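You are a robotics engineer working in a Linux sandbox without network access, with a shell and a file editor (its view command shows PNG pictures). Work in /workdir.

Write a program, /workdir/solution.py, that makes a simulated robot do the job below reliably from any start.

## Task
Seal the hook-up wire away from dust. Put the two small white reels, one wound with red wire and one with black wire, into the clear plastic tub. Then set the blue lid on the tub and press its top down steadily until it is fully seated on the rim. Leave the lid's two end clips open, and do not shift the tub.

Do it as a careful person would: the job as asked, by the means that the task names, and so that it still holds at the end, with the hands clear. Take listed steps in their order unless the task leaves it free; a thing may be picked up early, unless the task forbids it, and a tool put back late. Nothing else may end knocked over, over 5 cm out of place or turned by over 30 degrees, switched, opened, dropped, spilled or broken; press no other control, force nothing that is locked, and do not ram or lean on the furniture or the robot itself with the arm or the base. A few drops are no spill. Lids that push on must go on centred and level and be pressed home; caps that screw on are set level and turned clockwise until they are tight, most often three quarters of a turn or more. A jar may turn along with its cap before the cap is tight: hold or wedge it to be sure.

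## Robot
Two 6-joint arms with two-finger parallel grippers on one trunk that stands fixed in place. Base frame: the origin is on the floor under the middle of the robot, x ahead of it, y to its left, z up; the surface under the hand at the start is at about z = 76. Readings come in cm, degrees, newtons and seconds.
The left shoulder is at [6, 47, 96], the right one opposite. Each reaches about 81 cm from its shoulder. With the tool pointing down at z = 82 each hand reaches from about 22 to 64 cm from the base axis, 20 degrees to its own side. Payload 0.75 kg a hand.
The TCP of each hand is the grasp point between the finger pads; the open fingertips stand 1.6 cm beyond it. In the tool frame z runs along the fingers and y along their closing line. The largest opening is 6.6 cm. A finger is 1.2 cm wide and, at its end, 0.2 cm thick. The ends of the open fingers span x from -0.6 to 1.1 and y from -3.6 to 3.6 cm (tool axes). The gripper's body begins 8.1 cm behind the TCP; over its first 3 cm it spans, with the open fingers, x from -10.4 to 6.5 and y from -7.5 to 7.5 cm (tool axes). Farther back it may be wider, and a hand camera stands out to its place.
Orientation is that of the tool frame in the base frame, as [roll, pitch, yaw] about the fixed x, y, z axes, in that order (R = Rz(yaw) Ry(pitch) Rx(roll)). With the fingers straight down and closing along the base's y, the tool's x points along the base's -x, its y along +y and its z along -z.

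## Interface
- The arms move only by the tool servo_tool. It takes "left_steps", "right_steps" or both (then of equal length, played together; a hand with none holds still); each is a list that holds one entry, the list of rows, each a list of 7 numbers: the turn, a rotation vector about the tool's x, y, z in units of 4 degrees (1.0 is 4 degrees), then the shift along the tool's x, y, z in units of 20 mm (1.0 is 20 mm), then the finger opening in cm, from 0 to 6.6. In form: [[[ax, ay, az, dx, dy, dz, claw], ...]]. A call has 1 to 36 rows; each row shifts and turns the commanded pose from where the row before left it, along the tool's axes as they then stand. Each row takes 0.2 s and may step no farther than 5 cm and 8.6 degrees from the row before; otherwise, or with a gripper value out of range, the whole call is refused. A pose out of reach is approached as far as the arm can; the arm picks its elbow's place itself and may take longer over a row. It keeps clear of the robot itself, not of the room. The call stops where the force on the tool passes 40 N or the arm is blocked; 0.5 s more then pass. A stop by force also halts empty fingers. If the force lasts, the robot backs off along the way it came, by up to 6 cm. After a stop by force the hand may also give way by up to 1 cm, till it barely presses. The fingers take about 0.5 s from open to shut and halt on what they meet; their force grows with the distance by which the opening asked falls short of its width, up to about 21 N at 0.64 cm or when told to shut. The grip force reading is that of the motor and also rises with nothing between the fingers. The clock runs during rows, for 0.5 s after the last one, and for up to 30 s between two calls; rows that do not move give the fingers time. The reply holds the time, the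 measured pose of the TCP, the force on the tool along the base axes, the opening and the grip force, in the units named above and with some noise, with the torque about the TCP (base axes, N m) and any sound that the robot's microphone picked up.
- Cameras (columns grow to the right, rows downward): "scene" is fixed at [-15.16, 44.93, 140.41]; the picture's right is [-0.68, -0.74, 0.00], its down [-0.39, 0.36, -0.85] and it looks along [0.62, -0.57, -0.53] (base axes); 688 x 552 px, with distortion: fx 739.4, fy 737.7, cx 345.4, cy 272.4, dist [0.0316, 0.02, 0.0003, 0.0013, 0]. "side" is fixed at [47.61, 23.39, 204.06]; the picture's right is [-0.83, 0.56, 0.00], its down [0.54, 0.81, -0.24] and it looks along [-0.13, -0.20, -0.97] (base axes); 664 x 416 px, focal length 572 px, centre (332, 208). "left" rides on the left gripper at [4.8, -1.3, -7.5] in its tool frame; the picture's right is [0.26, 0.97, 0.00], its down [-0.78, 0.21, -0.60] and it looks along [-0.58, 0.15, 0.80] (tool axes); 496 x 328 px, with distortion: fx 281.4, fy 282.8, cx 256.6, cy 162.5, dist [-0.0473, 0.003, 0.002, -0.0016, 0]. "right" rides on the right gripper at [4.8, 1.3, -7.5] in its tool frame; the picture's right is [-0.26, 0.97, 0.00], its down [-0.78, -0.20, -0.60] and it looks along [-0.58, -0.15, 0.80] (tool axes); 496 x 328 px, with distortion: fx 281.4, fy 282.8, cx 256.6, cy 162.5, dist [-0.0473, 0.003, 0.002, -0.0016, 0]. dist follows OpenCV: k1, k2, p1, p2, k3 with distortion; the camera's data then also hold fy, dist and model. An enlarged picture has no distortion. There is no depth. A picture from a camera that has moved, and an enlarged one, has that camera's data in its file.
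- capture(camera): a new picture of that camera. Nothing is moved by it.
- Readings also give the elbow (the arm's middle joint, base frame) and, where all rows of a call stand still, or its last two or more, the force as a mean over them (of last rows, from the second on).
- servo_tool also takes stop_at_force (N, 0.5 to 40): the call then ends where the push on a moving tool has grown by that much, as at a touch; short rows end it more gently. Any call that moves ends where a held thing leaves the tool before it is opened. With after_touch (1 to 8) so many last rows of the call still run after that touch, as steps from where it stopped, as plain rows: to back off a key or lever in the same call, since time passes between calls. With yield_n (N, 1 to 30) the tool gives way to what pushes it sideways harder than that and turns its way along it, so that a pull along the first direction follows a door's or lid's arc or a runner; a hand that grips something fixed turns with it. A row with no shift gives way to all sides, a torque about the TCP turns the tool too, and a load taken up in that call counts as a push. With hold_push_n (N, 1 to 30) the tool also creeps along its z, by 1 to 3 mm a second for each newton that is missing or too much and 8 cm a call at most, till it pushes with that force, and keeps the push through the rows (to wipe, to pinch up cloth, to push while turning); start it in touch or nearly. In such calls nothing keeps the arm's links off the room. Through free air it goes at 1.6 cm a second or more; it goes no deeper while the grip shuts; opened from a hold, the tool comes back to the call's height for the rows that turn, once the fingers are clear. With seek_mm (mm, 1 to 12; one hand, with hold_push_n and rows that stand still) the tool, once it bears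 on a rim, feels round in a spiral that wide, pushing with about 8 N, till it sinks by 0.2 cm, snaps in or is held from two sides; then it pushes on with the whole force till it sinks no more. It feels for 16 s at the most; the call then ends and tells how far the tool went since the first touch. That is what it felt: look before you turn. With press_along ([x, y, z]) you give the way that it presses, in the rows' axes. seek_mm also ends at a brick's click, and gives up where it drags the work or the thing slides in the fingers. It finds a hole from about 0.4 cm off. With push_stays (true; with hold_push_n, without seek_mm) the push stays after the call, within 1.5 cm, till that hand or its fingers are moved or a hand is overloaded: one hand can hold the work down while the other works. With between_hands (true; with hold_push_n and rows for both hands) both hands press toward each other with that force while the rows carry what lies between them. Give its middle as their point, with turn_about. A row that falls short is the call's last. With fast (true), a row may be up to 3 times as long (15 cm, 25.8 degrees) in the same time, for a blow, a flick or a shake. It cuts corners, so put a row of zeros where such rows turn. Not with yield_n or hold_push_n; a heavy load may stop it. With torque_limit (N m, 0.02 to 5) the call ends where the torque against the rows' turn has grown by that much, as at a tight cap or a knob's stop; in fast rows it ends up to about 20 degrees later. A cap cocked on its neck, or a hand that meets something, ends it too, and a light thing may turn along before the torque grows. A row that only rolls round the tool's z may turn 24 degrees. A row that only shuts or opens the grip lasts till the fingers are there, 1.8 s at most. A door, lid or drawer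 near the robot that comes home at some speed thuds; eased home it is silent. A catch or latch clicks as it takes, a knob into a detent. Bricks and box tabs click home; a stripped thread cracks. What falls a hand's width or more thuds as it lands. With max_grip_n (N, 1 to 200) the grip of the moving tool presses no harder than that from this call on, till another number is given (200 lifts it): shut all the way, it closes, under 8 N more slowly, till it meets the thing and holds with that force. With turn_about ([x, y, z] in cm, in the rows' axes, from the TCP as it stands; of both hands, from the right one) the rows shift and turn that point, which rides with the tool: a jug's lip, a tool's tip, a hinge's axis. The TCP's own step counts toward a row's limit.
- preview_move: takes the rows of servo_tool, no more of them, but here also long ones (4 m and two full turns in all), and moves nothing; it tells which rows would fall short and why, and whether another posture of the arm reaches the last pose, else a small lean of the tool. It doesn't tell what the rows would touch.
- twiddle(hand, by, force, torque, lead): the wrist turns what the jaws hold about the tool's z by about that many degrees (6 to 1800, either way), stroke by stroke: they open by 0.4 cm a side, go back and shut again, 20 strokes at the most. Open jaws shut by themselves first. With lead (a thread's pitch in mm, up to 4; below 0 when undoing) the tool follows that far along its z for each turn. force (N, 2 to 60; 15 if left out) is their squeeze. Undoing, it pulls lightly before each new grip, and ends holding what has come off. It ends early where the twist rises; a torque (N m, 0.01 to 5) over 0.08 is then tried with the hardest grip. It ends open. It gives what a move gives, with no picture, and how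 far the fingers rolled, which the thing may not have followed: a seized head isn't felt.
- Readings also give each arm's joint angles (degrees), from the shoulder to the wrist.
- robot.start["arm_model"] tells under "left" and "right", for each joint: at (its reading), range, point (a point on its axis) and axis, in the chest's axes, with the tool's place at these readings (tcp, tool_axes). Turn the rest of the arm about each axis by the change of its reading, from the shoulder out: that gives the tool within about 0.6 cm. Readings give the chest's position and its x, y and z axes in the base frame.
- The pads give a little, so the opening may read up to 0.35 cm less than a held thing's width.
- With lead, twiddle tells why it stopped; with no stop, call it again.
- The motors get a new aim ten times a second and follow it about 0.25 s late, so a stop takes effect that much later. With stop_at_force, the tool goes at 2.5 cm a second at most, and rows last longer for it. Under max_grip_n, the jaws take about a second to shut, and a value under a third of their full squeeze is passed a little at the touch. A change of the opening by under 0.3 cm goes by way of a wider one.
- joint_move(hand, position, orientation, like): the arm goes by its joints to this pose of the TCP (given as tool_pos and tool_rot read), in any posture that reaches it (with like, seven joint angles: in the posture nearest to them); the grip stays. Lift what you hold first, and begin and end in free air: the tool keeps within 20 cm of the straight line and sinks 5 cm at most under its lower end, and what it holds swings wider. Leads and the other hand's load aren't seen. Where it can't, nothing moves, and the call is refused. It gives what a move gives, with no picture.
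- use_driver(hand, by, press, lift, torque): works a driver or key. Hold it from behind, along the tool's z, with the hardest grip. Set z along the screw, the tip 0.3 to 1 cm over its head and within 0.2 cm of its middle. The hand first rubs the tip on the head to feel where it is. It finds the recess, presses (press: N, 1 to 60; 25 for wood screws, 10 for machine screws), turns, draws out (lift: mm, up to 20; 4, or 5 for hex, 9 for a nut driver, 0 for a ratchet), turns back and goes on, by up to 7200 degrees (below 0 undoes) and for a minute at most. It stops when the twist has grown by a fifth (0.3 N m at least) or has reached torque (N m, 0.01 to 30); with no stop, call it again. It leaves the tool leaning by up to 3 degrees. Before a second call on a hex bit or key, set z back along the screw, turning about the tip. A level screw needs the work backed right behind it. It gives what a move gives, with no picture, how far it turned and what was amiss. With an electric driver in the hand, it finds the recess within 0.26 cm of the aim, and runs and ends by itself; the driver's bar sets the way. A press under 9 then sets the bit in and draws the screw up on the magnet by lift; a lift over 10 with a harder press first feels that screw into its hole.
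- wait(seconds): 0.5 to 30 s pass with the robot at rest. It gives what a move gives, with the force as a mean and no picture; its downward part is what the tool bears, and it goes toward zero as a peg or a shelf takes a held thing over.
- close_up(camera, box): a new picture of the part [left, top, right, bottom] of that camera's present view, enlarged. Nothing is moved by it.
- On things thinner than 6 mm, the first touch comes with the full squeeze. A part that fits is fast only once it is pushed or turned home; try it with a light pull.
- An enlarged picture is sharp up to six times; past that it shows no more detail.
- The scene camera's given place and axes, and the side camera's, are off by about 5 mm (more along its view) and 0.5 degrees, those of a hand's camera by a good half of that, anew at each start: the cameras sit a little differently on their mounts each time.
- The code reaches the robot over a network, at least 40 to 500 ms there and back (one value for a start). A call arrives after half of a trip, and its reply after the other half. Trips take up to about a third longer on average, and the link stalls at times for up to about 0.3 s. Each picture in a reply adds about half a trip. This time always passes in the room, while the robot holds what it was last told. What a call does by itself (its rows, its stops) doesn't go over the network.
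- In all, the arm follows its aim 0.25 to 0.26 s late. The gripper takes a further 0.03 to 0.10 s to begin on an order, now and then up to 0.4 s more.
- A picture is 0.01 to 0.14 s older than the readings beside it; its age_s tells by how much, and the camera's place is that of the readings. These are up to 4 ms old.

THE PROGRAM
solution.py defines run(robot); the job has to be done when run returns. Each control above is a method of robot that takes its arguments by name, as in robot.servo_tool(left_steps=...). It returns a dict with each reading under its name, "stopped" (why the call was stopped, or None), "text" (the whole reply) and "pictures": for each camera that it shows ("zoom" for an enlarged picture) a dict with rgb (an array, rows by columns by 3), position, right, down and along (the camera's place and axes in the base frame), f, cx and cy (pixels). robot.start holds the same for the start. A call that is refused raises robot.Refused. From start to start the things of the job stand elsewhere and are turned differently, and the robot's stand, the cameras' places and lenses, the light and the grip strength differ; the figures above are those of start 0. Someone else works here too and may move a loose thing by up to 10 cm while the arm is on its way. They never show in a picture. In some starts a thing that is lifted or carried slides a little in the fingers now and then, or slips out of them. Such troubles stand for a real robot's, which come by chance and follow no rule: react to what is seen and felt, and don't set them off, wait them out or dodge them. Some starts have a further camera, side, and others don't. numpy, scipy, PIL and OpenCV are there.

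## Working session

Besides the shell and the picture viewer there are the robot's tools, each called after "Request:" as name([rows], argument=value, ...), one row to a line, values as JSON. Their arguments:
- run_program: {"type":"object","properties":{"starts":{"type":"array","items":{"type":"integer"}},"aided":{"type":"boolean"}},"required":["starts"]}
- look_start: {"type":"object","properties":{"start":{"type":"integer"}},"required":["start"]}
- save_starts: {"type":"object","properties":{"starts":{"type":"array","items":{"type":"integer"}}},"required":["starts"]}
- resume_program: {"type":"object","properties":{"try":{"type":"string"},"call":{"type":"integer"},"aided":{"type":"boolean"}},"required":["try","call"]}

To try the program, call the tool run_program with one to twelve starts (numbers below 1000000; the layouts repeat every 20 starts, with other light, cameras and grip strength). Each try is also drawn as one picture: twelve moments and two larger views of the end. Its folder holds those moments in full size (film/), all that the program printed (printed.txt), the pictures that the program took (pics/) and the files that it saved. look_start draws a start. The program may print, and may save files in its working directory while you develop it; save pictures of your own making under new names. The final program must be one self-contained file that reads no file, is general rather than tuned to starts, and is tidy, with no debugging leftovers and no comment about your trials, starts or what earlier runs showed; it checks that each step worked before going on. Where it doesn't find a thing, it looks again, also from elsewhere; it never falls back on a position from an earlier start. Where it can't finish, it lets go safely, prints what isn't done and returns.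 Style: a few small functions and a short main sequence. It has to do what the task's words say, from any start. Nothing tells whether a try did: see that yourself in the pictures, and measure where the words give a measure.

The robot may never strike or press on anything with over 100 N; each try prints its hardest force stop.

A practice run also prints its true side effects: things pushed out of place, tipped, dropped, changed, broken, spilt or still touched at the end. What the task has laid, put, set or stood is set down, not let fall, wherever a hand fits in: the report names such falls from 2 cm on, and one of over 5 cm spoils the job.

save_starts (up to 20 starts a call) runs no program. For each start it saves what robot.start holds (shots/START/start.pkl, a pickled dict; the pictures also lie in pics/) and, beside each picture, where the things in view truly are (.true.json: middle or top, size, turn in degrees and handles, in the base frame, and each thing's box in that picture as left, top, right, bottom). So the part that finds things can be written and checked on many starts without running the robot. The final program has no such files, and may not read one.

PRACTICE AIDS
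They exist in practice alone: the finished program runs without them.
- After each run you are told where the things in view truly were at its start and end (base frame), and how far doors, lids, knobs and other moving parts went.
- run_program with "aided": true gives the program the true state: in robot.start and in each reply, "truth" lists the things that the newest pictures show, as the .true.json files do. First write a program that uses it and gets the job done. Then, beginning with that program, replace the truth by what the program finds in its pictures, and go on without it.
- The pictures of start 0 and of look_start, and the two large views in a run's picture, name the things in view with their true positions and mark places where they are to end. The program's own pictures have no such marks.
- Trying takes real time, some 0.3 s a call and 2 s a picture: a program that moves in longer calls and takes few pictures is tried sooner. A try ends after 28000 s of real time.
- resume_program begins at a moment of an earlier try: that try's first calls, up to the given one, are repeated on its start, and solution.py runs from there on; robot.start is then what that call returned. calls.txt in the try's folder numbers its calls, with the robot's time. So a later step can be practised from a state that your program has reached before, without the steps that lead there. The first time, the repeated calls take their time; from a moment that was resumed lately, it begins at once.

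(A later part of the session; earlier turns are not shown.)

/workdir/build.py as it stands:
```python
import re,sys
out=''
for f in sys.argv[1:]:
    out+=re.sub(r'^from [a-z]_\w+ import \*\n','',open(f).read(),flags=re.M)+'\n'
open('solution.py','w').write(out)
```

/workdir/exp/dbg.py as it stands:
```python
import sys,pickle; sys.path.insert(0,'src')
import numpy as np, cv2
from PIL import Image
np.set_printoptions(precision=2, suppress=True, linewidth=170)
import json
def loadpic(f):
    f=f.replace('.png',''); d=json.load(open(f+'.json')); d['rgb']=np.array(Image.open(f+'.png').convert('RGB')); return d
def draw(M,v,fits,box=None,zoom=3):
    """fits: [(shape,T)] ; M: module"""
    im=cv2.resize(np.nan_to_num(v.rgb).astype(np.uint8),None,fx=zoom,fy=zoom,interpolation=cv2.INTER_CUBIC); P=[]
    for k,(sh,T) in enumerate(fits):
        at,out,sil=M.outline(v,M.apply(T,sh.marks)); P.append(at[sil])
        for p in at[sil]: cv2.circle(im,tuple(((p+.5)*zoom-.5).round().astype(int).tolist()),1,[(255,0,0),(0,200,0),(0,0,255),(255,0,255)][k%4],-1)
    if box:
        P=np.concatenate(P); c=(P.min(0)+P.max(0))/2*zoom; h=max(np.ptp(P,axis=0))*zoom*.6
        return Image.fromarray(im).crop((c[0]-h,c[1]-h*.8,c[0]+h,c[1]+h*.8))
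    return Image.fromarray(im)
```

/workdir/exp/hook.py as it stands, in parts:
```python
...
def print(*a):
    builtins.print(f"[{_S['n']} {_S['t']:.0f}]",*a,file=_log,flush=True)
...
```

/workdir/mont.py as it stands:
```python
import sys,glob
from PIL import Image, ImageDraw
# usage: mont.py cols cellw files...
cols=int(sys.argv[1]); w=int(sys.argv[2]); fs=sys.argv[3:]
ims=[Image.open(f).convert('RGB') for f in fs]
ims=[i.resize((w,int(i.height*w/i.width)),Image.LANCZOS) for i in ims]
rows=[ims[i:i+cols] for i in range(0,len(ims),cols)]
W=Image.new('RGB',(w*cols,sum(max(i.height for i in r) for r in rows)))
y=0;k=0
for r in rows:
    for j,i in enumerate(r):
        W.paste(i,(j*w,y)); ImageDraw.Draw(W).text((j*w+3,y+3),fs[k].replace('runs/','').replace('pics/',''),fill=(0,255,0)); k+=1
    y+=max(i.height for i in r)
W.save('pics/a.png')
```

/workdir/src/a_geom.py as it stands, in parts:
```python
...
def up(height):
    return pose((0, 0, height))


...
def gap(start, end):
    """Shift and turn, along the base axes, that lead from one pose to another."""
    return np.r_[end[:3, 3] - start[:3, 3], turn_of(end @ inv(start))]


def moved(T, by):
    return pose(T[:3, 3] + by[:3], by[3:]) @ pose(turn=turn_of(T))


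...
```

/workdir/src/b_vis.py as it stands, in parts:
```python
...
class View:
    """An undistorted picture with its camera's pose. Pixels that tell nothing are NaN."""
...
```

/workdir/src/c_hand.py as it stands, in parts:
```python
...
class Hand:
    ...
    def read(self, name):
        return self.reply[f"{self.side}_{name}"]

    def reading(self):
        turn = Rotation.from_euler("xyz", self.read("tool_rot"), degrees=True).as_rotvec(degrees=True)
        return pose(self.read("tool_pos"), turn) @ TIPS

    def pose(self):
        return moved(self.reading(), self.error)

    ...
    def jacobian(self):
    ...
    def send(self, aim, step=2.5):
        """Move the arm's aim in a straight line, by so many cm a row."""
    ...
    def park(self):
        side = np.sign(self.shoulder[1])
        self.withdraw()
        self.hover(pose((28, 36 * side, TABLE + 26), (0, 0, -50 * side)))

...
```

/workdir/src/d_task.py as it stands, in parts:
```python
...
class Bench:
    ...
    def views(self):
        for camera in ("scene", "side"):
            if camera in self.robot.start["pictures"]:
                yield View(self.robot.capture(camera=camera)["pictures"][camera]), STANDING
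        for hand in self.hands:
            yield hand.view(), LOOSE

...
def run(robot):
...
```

```bash
cd /workdir; cat runs/010_start0/log.txt | cut -c1-220
```

```text
[0 0]    true red wire reel [  45.7  -16.    77.2 -177.     0. ]
[0 0]    true spares tub [ 46.2   3.7  79.  -75.    0. ]
[0 0]    true black wire reel [47.9 18.9 77.2 -9.   0. ]
[0 0]    true tub lid [ 32.    5.   76.3 -90.    0. ]
[5 8] find tub 0.99 0.34 0.51 0.46 [ 45.59   3.2   78.69   0.05  -0.01 105.76]
[5 8] find lid 1.00 0.40 0.54 0.31 [31.42  4.41 76.06  0.54  1.02 89.9 ]
[5 8] find reel 1.00 1.00 0.49 0.69 [46.74 18.75 77.22 -0.06 -0.09 -0.01] [ 44.81 -16.39  77.21  -0.09  -0.05  -0.01]
[5 8] JOB right [ 44.81 -16.39  77.17   0.     0.    -0.01] 0.6265284779058753
[8 17] find tub 0.97 0.97 0.71 0.45 0.73 [ 45.54   3.87  79.23   0.61  -1.15 108.57] d [-0.05  0.67  0.23]
[8 17] align right [-0.39 -0.62 -0.06 -1.1   0.17 -2.82] change [-0.39 -0.62 -0.06 -1.1   0.17 -2.82]
[8 17] find reel 1.00 0.40 0.51 0.71 [47.23 18.23 77.4   0.16  0.02 -0.02]
[9 21]    true spares tub [ 46.7  -3.4  79.  -74.    0. ]
[10 21] find reel 0.98 0.98 0.54 0.22 0.40 [ 44.97 -16.55  77.38   0.01  -0.    -0.01] d [ 0.16 -0.16  0.2 ]
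[13 26] find reel 0.84 0.84 0.17 0.24 0.27 [ 45.1  -16.66  77.27   0.02   0.02  -0.01] d [ 0.12 -0.11 -0.11]
[19 36] go short 3 0.12 [ 0.13  0.02  0.3   0.13 -0.27  0.01] [ 45.1  -16.66  76.97   0.03   0.    49.99]
[20 38] grip right 0.0 3.62 [ 44.92 -16.72  76.7    0.07   0.22  50.08]
[21 41]    true red wire reel [  46.   -16.    87.1 -178.     0. ]
[22 45]    true red wire reel [ 38.2   1.4  89.2 146.   22. ]
[24 46] find tub 0.17 0.31 0.36 0.51 0.43
[24 46] TROUBLE the tub is not where it was
[25 50]    true red wire reel [  45.4  -15.9   87.9 -178.     1. ]
[26 53]    true red wire reel [  45.7  -15.8   79.4 -178.     0. ]
[27 55]    true red wire reel [ 45.5 -15.9  77.2 180.    1. ]
[28 56] grip right 5.6 5.62 [ 44.82 -16.71  76.79  -0.34   0.37  50.08]
[32 65] find tub 0.42 0.97 0.97 0.32 0.51 [ 45.96  -3.83  78.95  -0.03   0.11 106.44] d [ 0.37 -7.03 -0.05]
[32 65] find lid 1.00 0.40 0.54 0.21 [31.42  4.4  76.04  0.55  1.04 89.9 ]
[32 65] find reel 1.00 1.00 0.69 0.44 [46.74 18.75 77.22 -0.06 -0.09 -0.01] [ 44.57 -16.26  77.21  -0.09  -0.06  -0.01]
[32 65] JOB left [46.74 18.75 77.17  0.    0.   -0.01] 0.6720571288624488
[35 74] find tub 0.86 0.86 0.77 0.48 0.61 [ 46.84  -3.71  79.48  -0.2    3.25 109.03] d [0.89 0.11 0.48]
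[35 74] align left [-0.72 -0.36 -0.19  2.33 -1.53 -2.61] change [-0.72 -0.36 -0.19  2.33 -1.53 -2.61]
[35 74] find reel 1.00 0.64 0.38 0.64 [ 44.69 -16.1   77.35  -0.14  -0.    -0.01]
[37 77] find reel 1.00 1.00 0.60 0.29 0.40 [47.22 18.18 77.42 -0.01 -0.05 -0.01] d [ 0.48 -0.56  0.24]
[43 86] find reel 0.82 0.82 0.22 0.40 0.36 [47.   18.47 77.11 -0.05 -0.08 -0.01] d [-0.22  0.29 -0.31]
[47 93] grip left 0.0 3.62 [ 47.03  18.3   76.7    0.24  -0.19 -30.01]
[48 96]    true black wire reel [48.  18.7 86.9 -9.   1. ]
[49 100]    true black wire reel [39.1 -1.6 88.6 41.  27. ]
[51 102] find tub 0.81 0.81 0.35 0.48 0.36 [ 46.03  -3.74  78.83   0.31   0.83 106.59] d [ 0.08  0.09 -0.17]
[51 102] align left [-0.9  -0.49 -0.1   2.75 -2.17 -2.76] change [-0.17 -0.14  0.09  0.43 -0.64 -0.15]
[51 102] find reel 0.97 0.27 0.67 0.67 0.42 [ 37.97  -2.1   88.16 -25.94  -8.62  45.55] d [-0.12 -0.11 -0.16]
[52 105]    true black wire reel [46.3 -2.7 85.9 41.  25. ]
[53 107]    true black wire reel [47.2 -3.9 83.4 41.  26. ]
[54 109]    true black wire reel [48.  -5.  80.8 41.  26. ]
[55 111]    true black wire reel [48.5 -5.5 79.2 41.  26. ]
[57 113]    true black wire reel [49.  -6.3 78.  41.  26. ]
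[58 115] go short 3 0.2 [-0.23  0.31 -0.41  0.24  0.47  0.33] [ 48.05  -6.34  78.27 -22.4  -13.37  16.16]
[59 116] grip left 4.5 4.54 [ 48.07  -6.51  77.98 -22.61 -13.34  15.99]
[64 125] grip left 6.6 6.6 [ 45.1   -2.51  87.24 -21.52 -13.2   16.21]
[66 128] find tub 0.96 0.96 0.51 0.75 0.48 [ 45.99  -4.1   79.09   0.12  -0.37 106.36] d [ 0.03 -0.27  0.09]
[66 128] align left [-0.93 -0.17 -0.23  2.44 -2.07 -2.68] change [-0.03  0.32 -0.14 -0.32  0.1   0.08]
[66 128] find reel 1.00 1.00 0.67 0.42 [47.62 -6.4  77.55 -0.17 -0.08 -0.03] [ 44.71 -16.07  77.35  -0.15  -0.04  -0.01]
[69 135] find tub 0.96 0.96 0.96 0.32 0.44 [ 45.96  -3.83  78.95  -0.02   0.1  106.43] d [ 0.   -0.   -0.05]
[69 135] find lid 1.00 0.40 0.54 0.31 [31.42  4.41 76.05  0.56  1.04 89.93]
[69 135] find reel 1.00 1.00 0.56 0.61 [47.65 -6.65 77.23 -0.08 -0.09 -0.01] [ 44.57 -16.26  77.21  -0.08  -0.06  -0.01]
[69 135] JOB right [ 44.57 -16.26  77.17   0.     0.    -0.01] 0.385343343786008
[70 140] grip right 6.6 6.6 [ 27.86 -36.09 101.68  -0.04  -0.28  50.19]
[72 144] find tub 0.99 0.99 0.71 0.99 0.73 [ 46.26  -3.86  79.03   0.17  -0.28 106.29] d [ 0.3  -0.03  0.03]
[72 144] align right [-0.67 -0.54 -0.04 -1.38  0.19 -2.69] change [-0.28  0.08  0.01 -0.28  0.02  0.13]
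[72 144] find reel 1.00 0.60 0.60 0.51 [47.75 -6.89 77.62  0.15  0.02 -0.03]
[74 147] find reel 1.00 1.00 1.00 0.38 0.69 [ 45.02 -16.65  77.61   0.06  -0.08  -0.01] [47.94 -7.21 77.77  0.08 -0.05 -0.  ] d [ 0.46 -0.39  0.44]
[78 153] find reel 1.00 1.00 0.98 0.56 0.58 [ 44.93 -16.56  77.34   0.06  -0.23  -0.01] [47.95 -6.99 77.43  0.03 -0.15  0.  ] d [-0.1   0.09 -0.28]
[85 164] grip right 0.0 3.62 [ 44.9  -16.55  76.98  14.13 -16.76  78.95]
[86 168]    true red wire reel [ 44.9 -19.5  87.3 180.    0. ]
[87 171]    true red wire reel [ 42.7  -7.1  89.7 116.   23. ]
[88 171] find tub 0.96 0.96 0.52 0.67 0.45 [ 46.02  -3.72  78.97  -0.54   0.86 106.2 ] d [ 0.06  0.11 -0.03]
[88 171] align right [-0.73 -0.83 -0.08 -0.51  0.14 -2.46] change [-0.06 -0.29 -0.04  0.87 -0.05  0.22]
[88 171] find reel 0.88 0.29 0.42 0.27 0.24 [ 41.55  -7.92  90.07  -7.51  21.56 -59.8 ] d [-0.05 -0.04  0.23]
[89 175]    true red wire reel [ 46.   -2.5  86.6 115.   23. ]
[90 177]    true red wire reel [ 46.8  -1.2  83.7 115.   23. ]
[92 180] go short 3 0.2 [ 0.15 -0.02  0.31  0.4  -0.5  -0.31] [45.46 -2.15 83.64 11.92  1.72 16.37]
[93 182]    true red wire reel [ 46.3  -0.5  80.5 115.   23. ]
[97 189]    true red wire reel [ 46.   -0.2  78.9 116.   23. ]
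[98 191] go short 3 0.2 [-0.21 -0.14 -0.69 -0.21  0.16 -0.01] [45.18 -1.19 78.95 11.92  1.72 16.37]
[101 197]    true red wire reel [ 45.9   0.   77.4 118.    0. ]
[101 197] grip right 4.5 4.54 [44.9  -1.   77.47 11.73  2.   16.45]
[105 204] grip right 6.6 6.6 [45.04 -3.63 87.3  11.45  1.87 16.56]
[107 207] find tub 0.99 0.99 0.66 0.44 0.70 [ 45.95  -3.86  79.04   0.55  -0.2  106.58] d [-0.01 -0.03  0.04]
[107 207] align right [-0.79 -0.74 -0.05 -0.92 -0.14 -2.62] change [-0.07  0.1   0.04 -0.41 -0.29 -0.16]
[107 207] find reel 1.00 1.00 0.49 0.58 [45.28 -0.94 77.71  0.21  0.04 -0.04] [47.79 -6.97 77.74  0.18  0.01 -0.04]
[110 214] find tub 0.96 0.96 0.96 0.33 0.48 [ 45.97  -3.84  78.94   0.01   0.1  106.47] d [ 0.01 -0.01 -0.06]
[110 214] find lid 1.00 0.40 0.54 0.30 [31.42  4.4  76.04  0.55  1.05 89.91]
[110 214] find reel 1.00 1.00 0.51 0.56 [47.65 -6.64 77.23 -0.08 -0.08 -0.01] [45.12 -0.51 77.23 -0.07 -0.06 -0.01]
[113 221] find tub 0.94 0.94 0.94 0.62 0.47 [ 45.82  -3.62  78.97   0.14   0.08 106.43] d [-0.14  0.22 -0.03]
[113 221] align left [-0.81 -0.38 -0.21  2.43 -2.21 -2.64] change [ 0.11 -0.21  0.02 -0.01 -0.14  0.04]
[113 221] find reel 1.00 1.00 0.60 0.40 [47.61 -6.41 77.55 -0.15 -0.09 -0.03] [45.07 -0.35 77.58 -0.11 -0.06 -0.03]
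[116 225] find tub 1.00 1.00 0.65 0.65 0.42 [ 46.17  -3.93  79.13  -0.66  -0.47 106.84] d [ 0.2  -0.08  0.13]
[116 225] align left [-0.9  -0.28 -0.3   2.42 -1.52 -3.02] change [-0.08  0.1  -0.09 -0.01  0.69 -0.38]
[120 232] find lid 1.00 1.00 1.00 0.13 1.00 [31.51  4.37 76.1  -0.03 -0.5  90.98] d [ 0.08 -0.04  0.06]
[123 237] find lid 1.00 1.00 1.00 0.47 0.08 [31.54  4.56 76.19  0.17 -0.86 91.24] d [0.03 0.2  0.09]
[128 246] go short 3 0.12 [-0.21  0.08 -0.09  0.31  0.05 -0.11] [ 31.33  14.19  76.08 -10.76 -11.7  -88.31]
[129 248] grip left 0.0 4.32 [ 31.61  14.2   76.22 -10.67 -11.96 -88.37]
[130 251]    true tub lid [ 32.4   7.1  76.3 -90.    0. ]
[130 251] !! ['stopped in row 12 (left hand): the held thing left the tool; the commanded pose is now the measured one']
[130 251] TROUBLE the left arm stopped: stopped in row 12 (left hand): the held thing left the tool; the commanded pose is now the measured one
[133 256] find tub 0.96 0.96 0.96 0.34 0.47 [ 45.95  -3.83  78.95  -0.01   0.11 106.44] d [-0.02  0.01 -0.05]
[133 256] find lid 1.00 0.41 0.61 0.31 [31.78  6.56 76.05  0.54  1.06 90.2 ]
[133 256] find reel 1.00 1.00 0.51 0.69 [47.65 -6.64 77.23 -0.08 -0.08 -0.01] [45.13 -0.52 77.23 -0.07 -0.06 -0.01]
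[134 260] grip left 6.6 6.6 [ 28.07  36.19 102.27   0.09  -0.37 -50.15]
[136 264] find tub 0.99 0.99 0.47 0.44 0.99 [ 45.75  -3.84  78.89   0.75   0.64 106.1 ] d [-0.2  -0.01 -0.11]
[136 264] align left [-0.9  -0.29 -0.22  2.49 -2.36 -2.67] change [ 0.   -0.01  0.08  0.08 -0.84  0.35]
[136 264] find reel 1.00 1.00 0.62 0.53 [47.62 -6.4  77.53 -0.16 -0.09 -0.02] [45.06 -0.32 77.57 -0.09 -0.09 -0.03]
[139 268] find tub 1.00 1.00 0.75 0.71 0.50 [ 46.08  -3.85  79.06  -0.72  -0.43 106.79] d [ 0.13 -0.02  0.06]
[139 268] align left [-0.91 -0.26 -0.23  2.54 -1.65 -3.03] change [-0.02  0.03 -0.01  0.05  0.71 -0.37]
[144 277] find lid 1.00 1.00 1.00 1.00 1.00 [31.91  6.52 76.17 -0.06 -0.82 91.31] d [ 0.14 -0.04  0.12]
[149 284] find lid 0.99 0.99 0.99 0.99 0.55 [31.91  6.71 76.17  0.08 -1.16 91.58] d [-0.    0.19  0.  ]
[156 295] !! ['stopped in row 1 (left hand): the force on the tool passed its limit at 40 N (the readings are from after the stop); the commanded pose is now the measured one']
[156 295] TROUBLE the left arm stopped: stopped in row 1 (left hand): the force on the tool passed its limit at 40 N (the readings are from after the stop); the commanded pose is now the measured one
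[157 298]    true tub lid [ 32.   10.2  86.3 -91.    3. ]
[158 300]    true tub lid [ 32.3   8.1  87.1 -91.    2. ]
[159 303]    true tub lid [ 31.6   5.6  77.7 -92.    2. ]
[162 308]    true tub lid [ 32.2   4.8  76.3 -91.    0. ]
[162 308] grip left 5.6 5.62 [ 31.73  13.99  76.76 -10.86 -12.68 -88.35]
[165 314] find tub 0.96 0.96 0.96 0.33 0.62 [ 45.95  -3.83  78.95   0.01   0.09 106.44] d [ 0.   -0.   -0.05]
[165 314] find lid 1.00 0.43 0.54 0.40 [31.58  4.25 76.07  0.54  1.05 88.5 ]
[165 314] find reel 1.00 1.00 0.47 0.67 [47.65 -6.65 77.23 -0.08 -0.08 -0.01] [45.12 -0.52 77.23 -0.07 -0.06 -0.01]
[166 318] grip left 6.6 6.6 [ 27.64  36.27 101.99  -0.49   0.35 -49.85]
[168 321] find tub 0.99 0.99 0.44 0.99 0.58 [ 45.71  -3.8   78.95   1.06   0.77 106.09] d [-0.24  0.02 -0.05]
[168 321] align left [-0.94 -0.3  -0.23  2.56 -2.77 -2.66] change [-0.03 -0.04 -0.    0.02 -1.12  0.37]
[168 321] find reel 1.00 1.00 0.64 0.58 [47.63 -6.41 77.53 -0.15 -0.09 -0.02] [45.08 -0.32 77.55 -0.11 -0.08 -0.03]
[171 325] find tub 1.00 1.00 0.71 0.79 0.50 [ 46.08  -3.83  79.03  -1.09  -0.97 106.82] d [ 0.13 -0.    0.03]
[171 325] align left [-0.91 -0.27 -0.22  2.41 -1.53 -3.07] change [ 0.03  0.03  0.01 -0.15  1.24 -0.41]
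[176 334] find lid 1.00 1.00 1.00 1.00 1.00 [31.72  4.18 76.36 -0.25 -0.55 89.52] d [ 0.14 -0.08  0.29]
[180 341] find lid 1.00 1.00 1.00 0.46 0.25 [31.71  4.4  76.23  0.21 -0.87 89.83] d [-0.01  0.23 -0.13]
[184 348] grip left 0.0 4.32 [ 31.86  13.77  76.23 -11.12 -12.18 -89.88]
[185 351]    true tub lid [ 32.1   8.   86.4 -92.    2. ]
[186 355]    true tub lid [ 46.9  -3.   87.9 -74.    3. ]
[187 357]    true tub lid [ 46.6  -3.3  84.4 -74.    2. ]
[188 357] find tub 1.00 0.50 0.74 0.41 0.38 [ 45.91  -3.87  78.91  -0.     0.15 106.31] d [-0.04 -0.04 -0.09]
[188 357] align left [-0.89 -0.25 -0.11  2.52 -1.6  -2.95] change [ 0.02  0.02  0.11  0.11 -0.07  0.12]
[188 357] find lid 0.93 0.72 0.46 0.37 0.29 [ 46.15  -4.    84.31   0.47   1.45 -74.96] d [ 0.21 -0.15 -0.6 ]
[189 361]    true tub lid [ 46.2  -3.   82.9 -73.    2. ]
[195 368] find tub 1.00 0.55 0.49 0.61 0.44 [ 45.99  -3.79  78.99  -0.04  -0.01 106.32] d [ 0.04  0.04 -0.01]
[195 368] align left [-0.95 -0.29 -0.09  2.53 -1.56 -2.83] change [-0.06 -0.05  0.02  0.01  0.04  0.12]
[195 368] find lid 0.93 0.70 0.46 0.26 0.36 [ 46.    -3.78  83.55   0.03   0.13 -73.64] d [ 0.04 -0.02 -0.04]
[198 376]    true spares tub [ 46.9  -3.4  79.  -73.    0. ]
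[202 380] find tub 0.97 0.51 0.52 0.46 0.40 [ 46.    -3.86  79.09   0.14   0.24 106.84] d [ 0.05 -0.03  0.09]
[202 380] align left [-0.95 -0.24 -0.18  2.62 -1.79 -3.23] change [-0.    0.05 -0.09  0.09 -0.23 -0.4 ]
[202 380] find lid 0.93 0.73 0.35 0.38 0.25 [ 45.92  -3.77  82.94   0.29  -0.43 -73.57] d [-0.02  0.02  0.01]
[211 395]    true spares tub [ 47.   -3.6  79.  -73.    0. ]
[212 396] go short 8 0.08 [ 0.12 -0.18  0.29 -0.28 -0.11 -0.57] [ 42.73   5.49  82.67  -9.77 -14.39 -71.5 ]
[213 398] grip left 6.6 6.6 [ 42.38   5.74  82.26  -9.69 -13.51 -70.93]
[217 402] find tub 0.22 0.42 0.42 0.46 0.31
[217 402] TROUBLE the tub is not where it was
[220 409] find tub 1.00 1.00 0.32 0.60 0.45 [ 46.21  -3.97  78.85  -0.02  -0.03 107.15] d [ 0.26 -0.14 -0.15]
[220 409] find lid 1.00 0.54 1.00 0.58 [ 46.17  -3.82  81.76   0.21   0.81 107.84]
[220 409] find reel 0.51 0.50 0.73 0.36
[223 417] find tub 0.19 0.45 0.38 0.26 0.29
[223 417] TROUBLE the tub is not where it was
[226 424] find tub 1.00 1.00 0.27 0.72 0.45 [ 46.22  -3.97  78.85  -0.    -0.04 107.16] d [ 0.01  0.   -0.15]
[226 424] find lid 1.00 0.55 1.00 0.55 [ 46.17  -3.82  81.76   0.21   0.82 107.83]
[226 424] find reel 0.53 0.45 0.67 0.33
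[229 433] find tub 0.20 0.44 0.40 0.35 0.38
[229 433] TROUBLE the tub is not where it was
[229 433] not done
[229 433] cpu 50.71610219
```

```bash
cd /workdir && cat > exp/vw.py <<'EOF'
# usage: vw.py rundir call[:shape] ...   draws the recorded fits
from dbg import *
import d_task as M, glob, subprocess
def load(run,n,shape=None):
    V=[x for x in pickle.load(open(run+'/views.pkl','rb')) if x['n']==n and (shape is None or x['shape']==shape)]
    v=M.View(loadpic(glob.glob(f'{run}/pics/{n:03d}_*.png')[0]))
    if V:
        v.pose=V[0]['pose']; v.raw=v.rgb.copy(); m=np.unpackbits(V[0]['mask'])[:v.rgb[...,0].size].reshape(v.rgb.shape[:2]).astype(bool); v.rgb[m]=np.nan
    return v,V
SH={'tub':M.TUBS,'lid':M.LIDS,'reel':M.REELS}
if __name__=='__main__':
    fs=[]
    for a in sys.argv[1:]:
        if a.startswith('runs'): run=a; continue
        n,_,sh=a.partition(':'); v,V=load(run,int(n),sh or None); fits=[]
        for x in V:
            C=v.pose@M.inv(x['pose'])
            fits.append((SH[x['shape']],C@max(x['rec'],key=lambda r:r[1])[0]))
            if len(x['hints']): fits.append((SH[x['shape']],C@x['hints'][0]))
        if V: v.rgb=np.where(np.isnan(v.rgb),v.raw*.7+(0,30,0),v.rgb)
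        f=f'pics/{run[5:]}_{n}.png'; draw(M,v,fits,zoom=2).save(f); fs.append(f)
    subprocess.run(['python3','mont.py',str(min(3,len(fs))),'660',*fs])
EOF
sed -i 's/tolist()),1,\[/tolist()),2,[/' exp/dbg.py; python3 exp/vw.py runs/010_start0 13 35:tub 51 88 202 217
```

```text
Traceback (most recent call last):
  File "/workdir/exp/vw.py", line 15, in <module>
    n,_,sh=a.partition(':'); v,V=load(run,int(n),sh or None); fits=[]
                                 ~~~~^^^^^^^^^^^^^^^^^^^^^^^
  File "/workdir/exp/vw.py", line 6, in load
    v=M.View(loadpic(glob.glob(f'{run}/pics/{n:03d}_*.png')[0]))
                     ~~~~~~~~~~~~~~~~~~~~~~~~~~~~~~~~~~~~~~^^^
IndexError: list index out of range
```

View /workdir/pics/a.png

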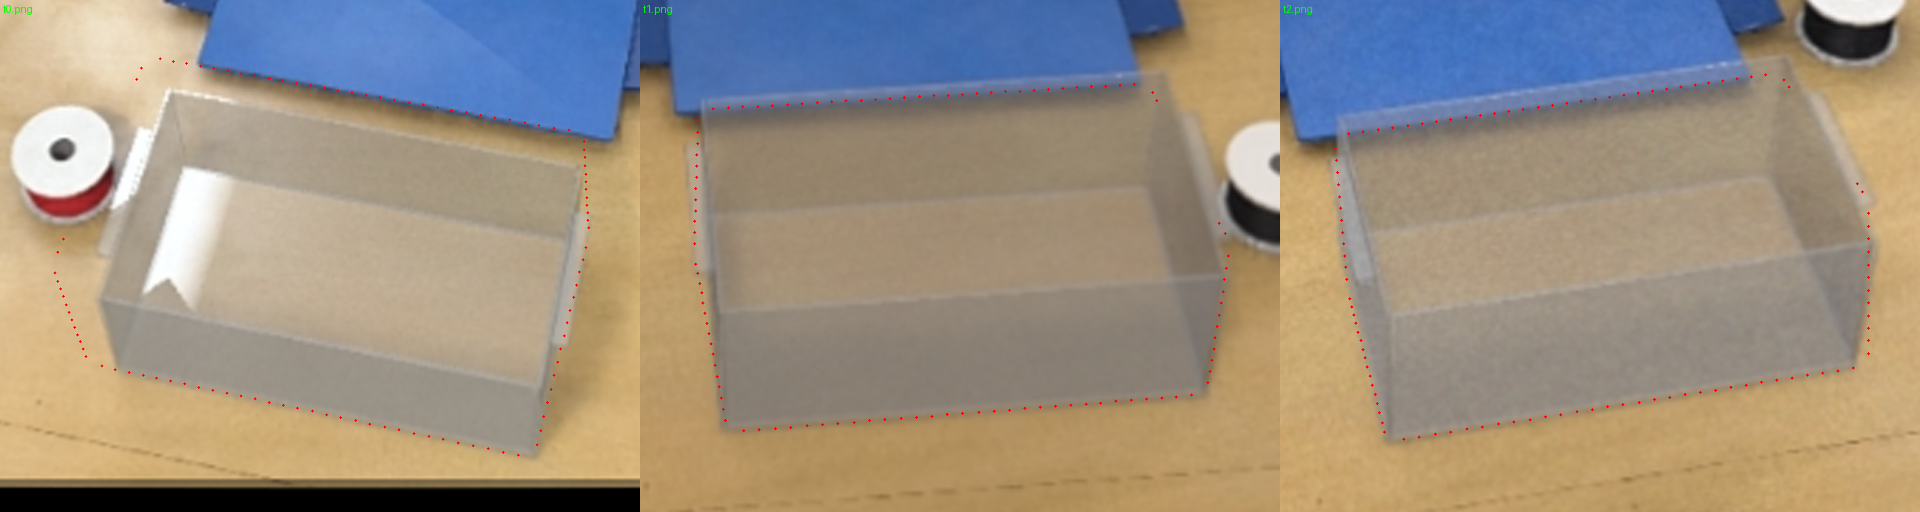

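```bash
cd /workdir && ls runs/010_start0/pics | grep png | tr '\n' ' '; sed -i 's/{n:03d}_/{n+1:03d}_/' exp/vw.py;  python3 exp/vw.py runs/010_start0 13 35:tub 51 88 202 217
```

```text
000_left.png 000_right.png 000_scene.png 000_side.png 006_scene.png 010_right.png 012_right.png 016_right.png 030_right.png 041_scene.png 045_left.png 047_left.png 055_left.png 066_left.png 084_left.png 088_scene.png 092_right.png 094_right.png 099_right.png 111_right.png 133_right.png 136_scene.png 139_left.png 143_left.png 147_left.png 150_left.png 162_scene.png 165_left.png 168_left.png 174_left.png 179_left.png 197_scene.png 200_left.png 203_left.png 209_left.png 213_left.png 222_left.png 229_left.png 237_left.png 253_left.png 256_scene.png 259_left.png 262_scene.png 265_left.png Traceback (most recent call last):
  File "/workdir/exp/vw.py", line 15, in <module>
    n,_,sh=a.partition(':'); v,V=load(run,int(n),sh or None); fits=[]
                                 ~~~~^^^^^^^^^^^^^^^^^^^^^^^
  File "/workdir/exp/vw.py", line 6, in load
    v=M.View(loadpic(glob.glob(f'{run}/pics/{n+1:03d}_*.png')[0]))
                     ~~~~~~~~~~~~~~~~~~~~~~~~~~~~~~~~~~~~~~~~^^^
IndexError: list index out of range
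```

View /workdir/pics/a.png

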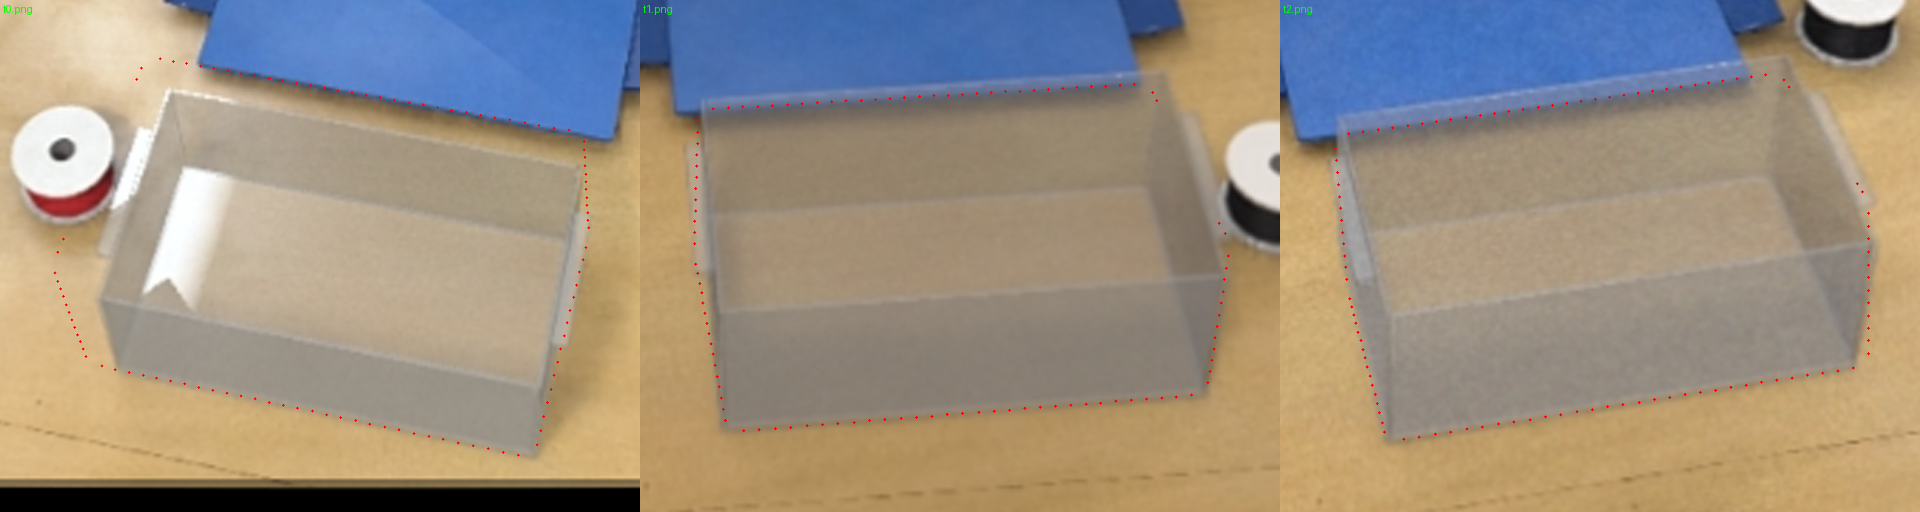

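```bash
cd /workdir && python3 - <<'EOF'
s=open('exp/vw.py').read()
s=s.replace("glob.glob(f'{run}/pics/{n+1:03d}_*.png')[0]","picfile(run,n)").replace("def load(","""def picfile(run,n):
    caps=[int(l.split()[0]) for l in open(run+'/calls.txt') if 'capture' in l or 'close_up' in l]
    return sorted(f for f in glob.glob(run+'/pics/*.png') if '/000_' not in f)[caps.index(n)]
def load(""")
open('exp/vw.py','w').write(s)
EOF
rm pics/a.png; python3 exp/vw.py runs/010_start0 13 35:tub 51 88 202 217
```

```text
(no output)
```

View /workdir/pics/a.png

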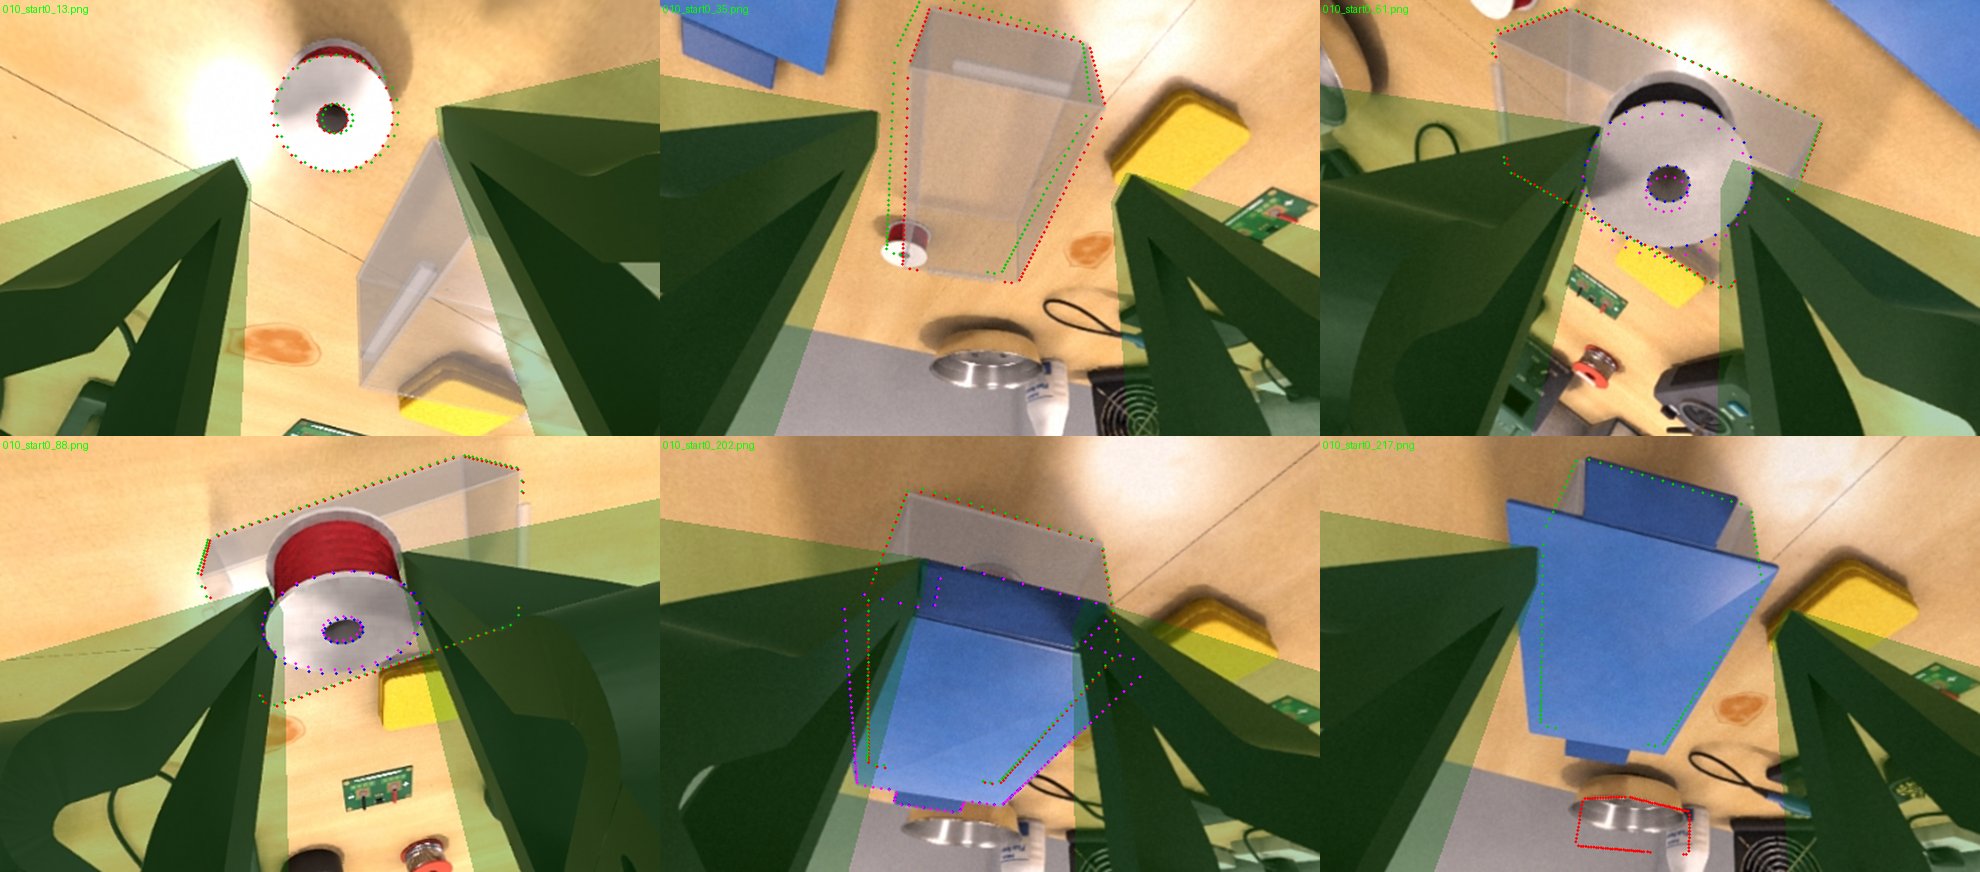

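```bash
cd /workdir && cat > exp/e4.py <<'EOF'
import pickle
def run(robot):
    H=Hand(robot,'left'); R=Hand(robot,'right'); R.park(); L=[]
    def rec(tag): L.append((tag,H.reply['time'],H.jacobian(),H.aim,H.reading(),H.read('joint angles')))
    T=pose((43,8,90),(0,0,-74))@pose(turn=(0,-15,0))
    H.send(T@up(4)); H.send(T,1); J=H.jacobian(); rec('a')
    S=np.array([1,1.6,1,1,1,1.])
    for q in [*np.arange(0,1.6,.1),*np.arange(1.6,-1.6,-.1),*np.arange(-1.6,0.01,.1)]:
        H.send(moved(T,J@(q*S))); rec('stair')
    for amp in (2,2,3,1.5,-2,-2):
        H.send(moved(T,J@(-amp*S)),.7); rec('back'); H.send(T,.7); rec('fwd')
        for k in range(2): H.send(T); rec('wait')
    pickle.dump(L,open('log.pkl','wb'))
EOF
python3 build.py src/a_geom.py src/b_vis.py src/c_hand.py exp/e4.py
cat > exp/j1.py <<'EOF'
from dbg import *
from c_hand import *
import glob
W,Hh=330,260; runs=sorted(glob.glob(sys.argv[1])); im=np.full((Hh*len(runs),W*6,3),255,np.uint8)
for r,run in enumerate(runs):
    L=pickle.load(open(run+'/log.pkl','rb')); J=L[0][2]; T=L[0][3]
    A=np.array([solve(J,gap(T,l[3])) for l in L]); lag=np.array([solve(l[2],gap(l[4],l[3])) for l in L]); Q=A-lag
    st=[k for k,l in enumerate(L) if l[0]=='stair']
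    for j in range(6):
        o=np.array([j*W+W/2,r*Hh+Hh/2]); sc=55
        cv2.line(im,tuple((o+(-120,120)).astype(int).tolist()),tuple((o+(120,-120)).astype(int).tolist()),(200,200,200))
        P=(o+np.c_[A[st,j],-Q[st,j]]*sc).astype(np.int32); cv2.polylines(im,[P],False,(255,0,0))
        for p in P: cv2.circle(im,tuple(p.tolist()),1,(0,0,0),-1)
    print(run)
    for k,l in enumerate(L):
        if l[0]=='fwd': print(lag[k],'then',lag[k+2]-lag[k],round(L[k+2][1]-l[1],1))
Image.fromarray(im).save('pics/a.png')
EOF
```

```text
(no output)
```

Request:
run_program(starts=[0,3,16], aided=true)

```text
start 0: the program ran to its end; ended at 123 s after 93 calls; force stops 0; side effects: none; picture: runs/011_start0/film.png
truly, at the start (base frame, cm): red wire reel middle [45.7, -16.0, 77.2], turned -177.0 degrees; spares tub middle [46.2, 3.7, 79.0], turned -75.0 degrees; black wire reel middle [47.9, 18.9, 77.2], turned -9.0 degrees; right lid clip middle [32.0, -4.5, 76.7], turned to 99.9 degrees (shut 0.0, open 100.0); tub lid middle [32.0, 5.0, 76.3], turned -90.0 degrees; left lid clip middle [32.0, 14.5, 76.7], turned to 99.9 degrees (shut 0.0, open 100.0); sponge middle [57.5, 2.5, 76.9]; transmitter bind button middle [62.4, 15.7, 80.2], slid to -0.0 (shut 0.0, open 0.2); steel parts dish middle [62.5, -34.0, 78.1], turned -90.0 degrees; red arming switch middle [63.6, 27.9, 81.4], turned to -22.0 degrees (shut -22.0, open 22.0); green power board middle [70.0, 0.0, 76.2], turned -84.0 degrees
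truly, at the end (base frame, cm): red wire reel middle [45.7, -16.0, 77.2], turned -177.0 degrees; spares tub middle [46.2, 3.7, 79.0], turned -75.0 degrees; black wire reel middle [47.9, 18.9, 77.2], turned -9.0 degrees; tub lid middle [32.0, 5.0, 76.3], turned -90.0 degrees; left lid clip middle [32.0, 14.5, 76.7], turned to 99.9 degrees (shut 0.0, open 100.0); sponge middle [57.5, 2.5, 76.9]; right lid clip middle [32.0, -4.5, 76.7], turned to 99.9 degrees (shut 0.0, open 100.0); transmitter bind button middle [62.4, 15.7, 80.2], slid to -0.0 (shut 0.0, open 0.2); yaw stick middle [68.1, 15.9, 82.3], turned to 0.0 degrees (shut -26.0, open 26.0); red arming switch middle [63.6, 27.9, 81.4], turned to -22.0 degrees (shut -22.0, open 22.0); radio transmitter middle [71.9, 20.4, 78.3], turned -98.0 degrees; green power board middle [70.0, 0.0, 76.2], turned -84.0 degrees; throttle stick middle [68.1, 26.0, 81.9], turned to -26.0 degrees (shut -26.0, open 26.0); soldering iron middle [78.8, -15.5, 80.4], turned -90.0 degrees; solder spool middle [82.6, 6.5, 77.4], turned -90.0 degrees; steel parts dish middle [62.5, -34.0, 78.1], turned -90.0 degrees
truly, parts that move: right lid clip turns from 0 (shut) to 100 (open) degrees: 99.9 at the start, 99.9 to 99.9 on the way, 99.9 at the end; left lid clip turns from 0 (shut) to 100 (open) degrees: 99.9 at the start, 99.9 to 99.9 on the way, 99.9 at the end; transmitter bind button slides from 0 (shut) to 2 (open) mm: -0 at the start, -0 to -0 on the way, -0 at the end; red arming switch turns from -22 (shut) to 22 (open) degrees: -22 at the start, -22 to -22 on the way, -22 at the end; yaw stick turns from -26 (shut) to 26 (open) degrees: 0 at the start, 0 to 0 on the way, 0 at the end; throttle stick turns from -26 (shut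) to 26 (open) degrees: -26 at the start, -26 to -26 on the way, -26 at the end

start 3: the program ran to its end; ended at 101 s after 93 calls; force stops 0; side effects: none; picture: runs/011_start3/film.png
truly, at the start (base frame, cm): red wire reel middle [35.2, -17.3, 77.2], turned 180.0 degrees; spares tub middle [46.1, 7.6, 79.0], turned 104.0 degrees; black wire reel middle [43.3, 20.2, 77.2], turned 82.0 degrees; right lid clip middle [32.0, -4.5, 76.7], turned to 99.9 degrees (shut 0.0, open 100.0); left lid clip middle [32.0, 14.5, 76.7], turned to 99.9 degrees (shut 0.0, open 100.0); tub lid middle [32.0, 5.0, 76.3], turned -90.0 degrees; sponge middle [57.5, 2.5, 76.9]; transmitter bind button middle [62.4, 15.7, 80.2], slid to -0.0 (shut 0.0, open 0.2); fourth motor middle [55.5, 42.8, 83.4], turned to 0.0 degrees (shut 0.0, open 360.0); red arming switch middle [63.6, 27.9, 81.4], turned to -22.0 degrees (shut -22.0, open 22.0); yaw stick middle [68.1, 15.9, 82.3], turned to 0.0 degrees (shut -26.0, open 26.0)
truly, at the end (base frame, cm): red wire reel middle [35.2, -17.3, 77.2], turned 180.0 degrees; spares tub middle [46.1, 7.6, 79.0], turned 104.0 degrees; black wire reel middle [43.3, 20.2, 77.2], turned 82.0 degrees; tub lid middle [32.0, 5.0, 76.3], turned -90.0 degrees; left lid clip middle [32.0, 14.5, 76.7], turned to 99.9 degrees (shut 0.0, open 100.0); sponge middle [57.5, 2.5, 76.9]; right lid clip middle [32.0, -4.5, 76.7], turned to 99.9 degrees (shut 0.0, open 100.0); transmitter bind button middle [62.4, 15.7, 80.2], slid to -0.0 (shut 0.0, open 0.2); yaw stick middle [68.1, 15.9, 82.3], turned to 0.0 degrees (shut -26.0, open 26.0); transmitter power switch middle [68.3, 20.9, 81.4], turned to -22.0 degrees (shut -22.0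, open 22.0); red arming switch middle [63.6, 27.9, 81.4], turned to -22.0 degrees (shut -22.0, open 22.0); radio transmitter middle [71.9, 20.4, 78.3], turned -98.0 degrees; green power board middle [70.0, 0.0, 76.2], turned -84.0 degrees; throttle stick middle [68.1, 26.0, 81.9], turned to -26.0 degrees (shut -26.0, open 26.0); fourth motor middle [55.5, 42.8, 83.4], turned to 0.0 degrees (shut 0.0, open 360.0); soldering iron middle [78.8, -15.5, 80.4], turned -90.0 degrees
truly, parts that move: right lid clip turns from 0 (shut) to 100 (open) degrees: 99.9 at the start, 99.9 to 99.9 on the way, 99.9 at the end; left lid clip turns from 0 (shut) to 100 (open) degrees: 99.9 at the start, 99.9 to 99.9 on the way, 99.9 at the end; transmitter bind button slides from 0 (shut) to 2 (open) mm: -0 at the start, -0 to -0 on the way, -0 at the end; fourth motor turns from 0 (shut) to 360 (open) degrees: 0 at the start, 0 to 0 on the way, 0 at the end; red arming switch turns from -22 (shut) to 22 (open) degrees: -22 at the start, -22 to -22 on the way, -22 at the end; yaw stick turns from -26 (shut) to 26 (open) degrees: 0 at the start, 0 to 0 on the way, 0 at the end; transmitter power switch turns from -22 (shut) to 22 (open) degrees: -22 at the start, -22 to -22 on the way, -22 at the end; throttle stick turns from -26 (shut) to 26 (open) degrees: -26 at the start, -26 to -26 on the way, -26 at the end

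start 16: the program ran to its end; ended at 103 s after 93 calls; force stops 0; side effects: none; picture: runs/011_start16/film.png
truly, at the start (base frame, cm): red wire reel middle [46.3, -19.0, 77.2], turned -109.0 degrees; spares tub middle [44.2, 8.5, 79.0], turned 76.0 degrees; black wire reel middle [32.2, 18.4, 77.2], turned 152.0 degrees; right lid clip middle [32.0, -4.5, 76.7], turned to 99.9 degrees (shut 0.0, open 100.0); tub lid middle [32.0, 5.0, 76.3], turned -90.0 degrees; left lid clip middle [32.0, 14.5, 76.7], turned to 99.9 degrees (shut 0.0, open 100.0); sponge middle [57.5, 2.5, 76.9]; transmitter bind button middle [62.4, 15.7, 80.2], slid to -0.0 (shut 0.0, open 0.2); fourth motor middle [55.5, 42.8, 83.4], turned to 0.0 degrees (shut 0.0, open 360.0); red arming switch middle [63.6, 27.9, 81.4], turned to -22.0 degrees (shut -22.0, open 22.0); yaw stick middle [68.1, 15.9, 82.3], turned to 0.0 degrees (shut -26.0, open 26.0)
truly, at the end (base frame, cm): red wire reel middle [46.3, -19.0, 77.2], turned -109.0 degrees; spares tub middle [44.2, 8.5, 79.0], turned 76.0 degrees; black wire reel middle [32.2, 18.4, 77.2], turned 152.0 degrees; tub lid middle [32.0, 5.0, 76.3], turned -90.0 degrees; left lid clip middle [32.0, 14.5, 76.7], turned to 99.9 degrees (shut 0.0, open 100.0); sponge middle [57.5, 2.5, 76.9]; right lid clip middle [32.0, -4.5, 76.7], turned to 99.9 degrees (shut 0.0, open 100.0); transmitter bind button middle [62.4, 15.7, 80.2], slid to -0.0 (shut 0.0, open 0.2); yaw stick middle [68.1, 15.9, 82.3], turned to 0.0 degrees (shut -26.0, open 26.0); transmitter power switch middle [68.3, 21.0, 81.4], turned to -22.0 degrees (shut -22.0, open 22.0); red arming switch middle [63.6, 27.9, 81.4], turned to -22.0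 degrees (shut -22.0, open 22.0); radio transmitter middle [71.9, 20.5, 78.3], turned -98.0 degrees; green power board middle [70.0, 0.0, 76.2], turned -84.0 degrees; throttle stick middle [68.1, 26.0, 81.9], turned to -26.0 degrees (shut -26.0, open 26.0); fourth motor middle [55.5, 42.8, 83.4], turned to 0.0 degrees (shut 0.0, open 360.0); soldering iron middle [78.8, -15.5, 80.4], turned -90.0 degrees
truly, parts that move: right lid clip turns from 0 (shut) to 100 (open) degrees: 99.9 at the start, 99.9 to 99.9 on the way, 99.9 at the end; left lid clip turns from 0 (shut) to 100 (open) degrees: 99.9 at the start, 99.9 to 99.9 on the way, 99.9 at the end; transmitter bind button slides from 0 (shut) to 2 (open) mm: -0 at the start, -0 to -0 on the way, -0 at the end; fourth motor turns from 0 (shut) to 360 (open) degrees: 0 at the start, 0 to 0 on the way, 0 at the end; red arming switch turns from -22 (shut) to 22 (open) degrees: -22 at the start, -22 to -22 on the way, -22 at the end; yaw stick turns from -26 (shut) to 26 (open) degrees: 0 at the start, 0 to 0 on the way, 0 at the end; transmitter power switch turns from -22 (shut) to 22 (open) degrees: -22 at the start, -22 to -22 on the way, -22 at the end; throttle stick turns from -26 (shut) to 26 (open) degrees: -26 at the start, -26 to -26 on the way, -26 at the end
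```

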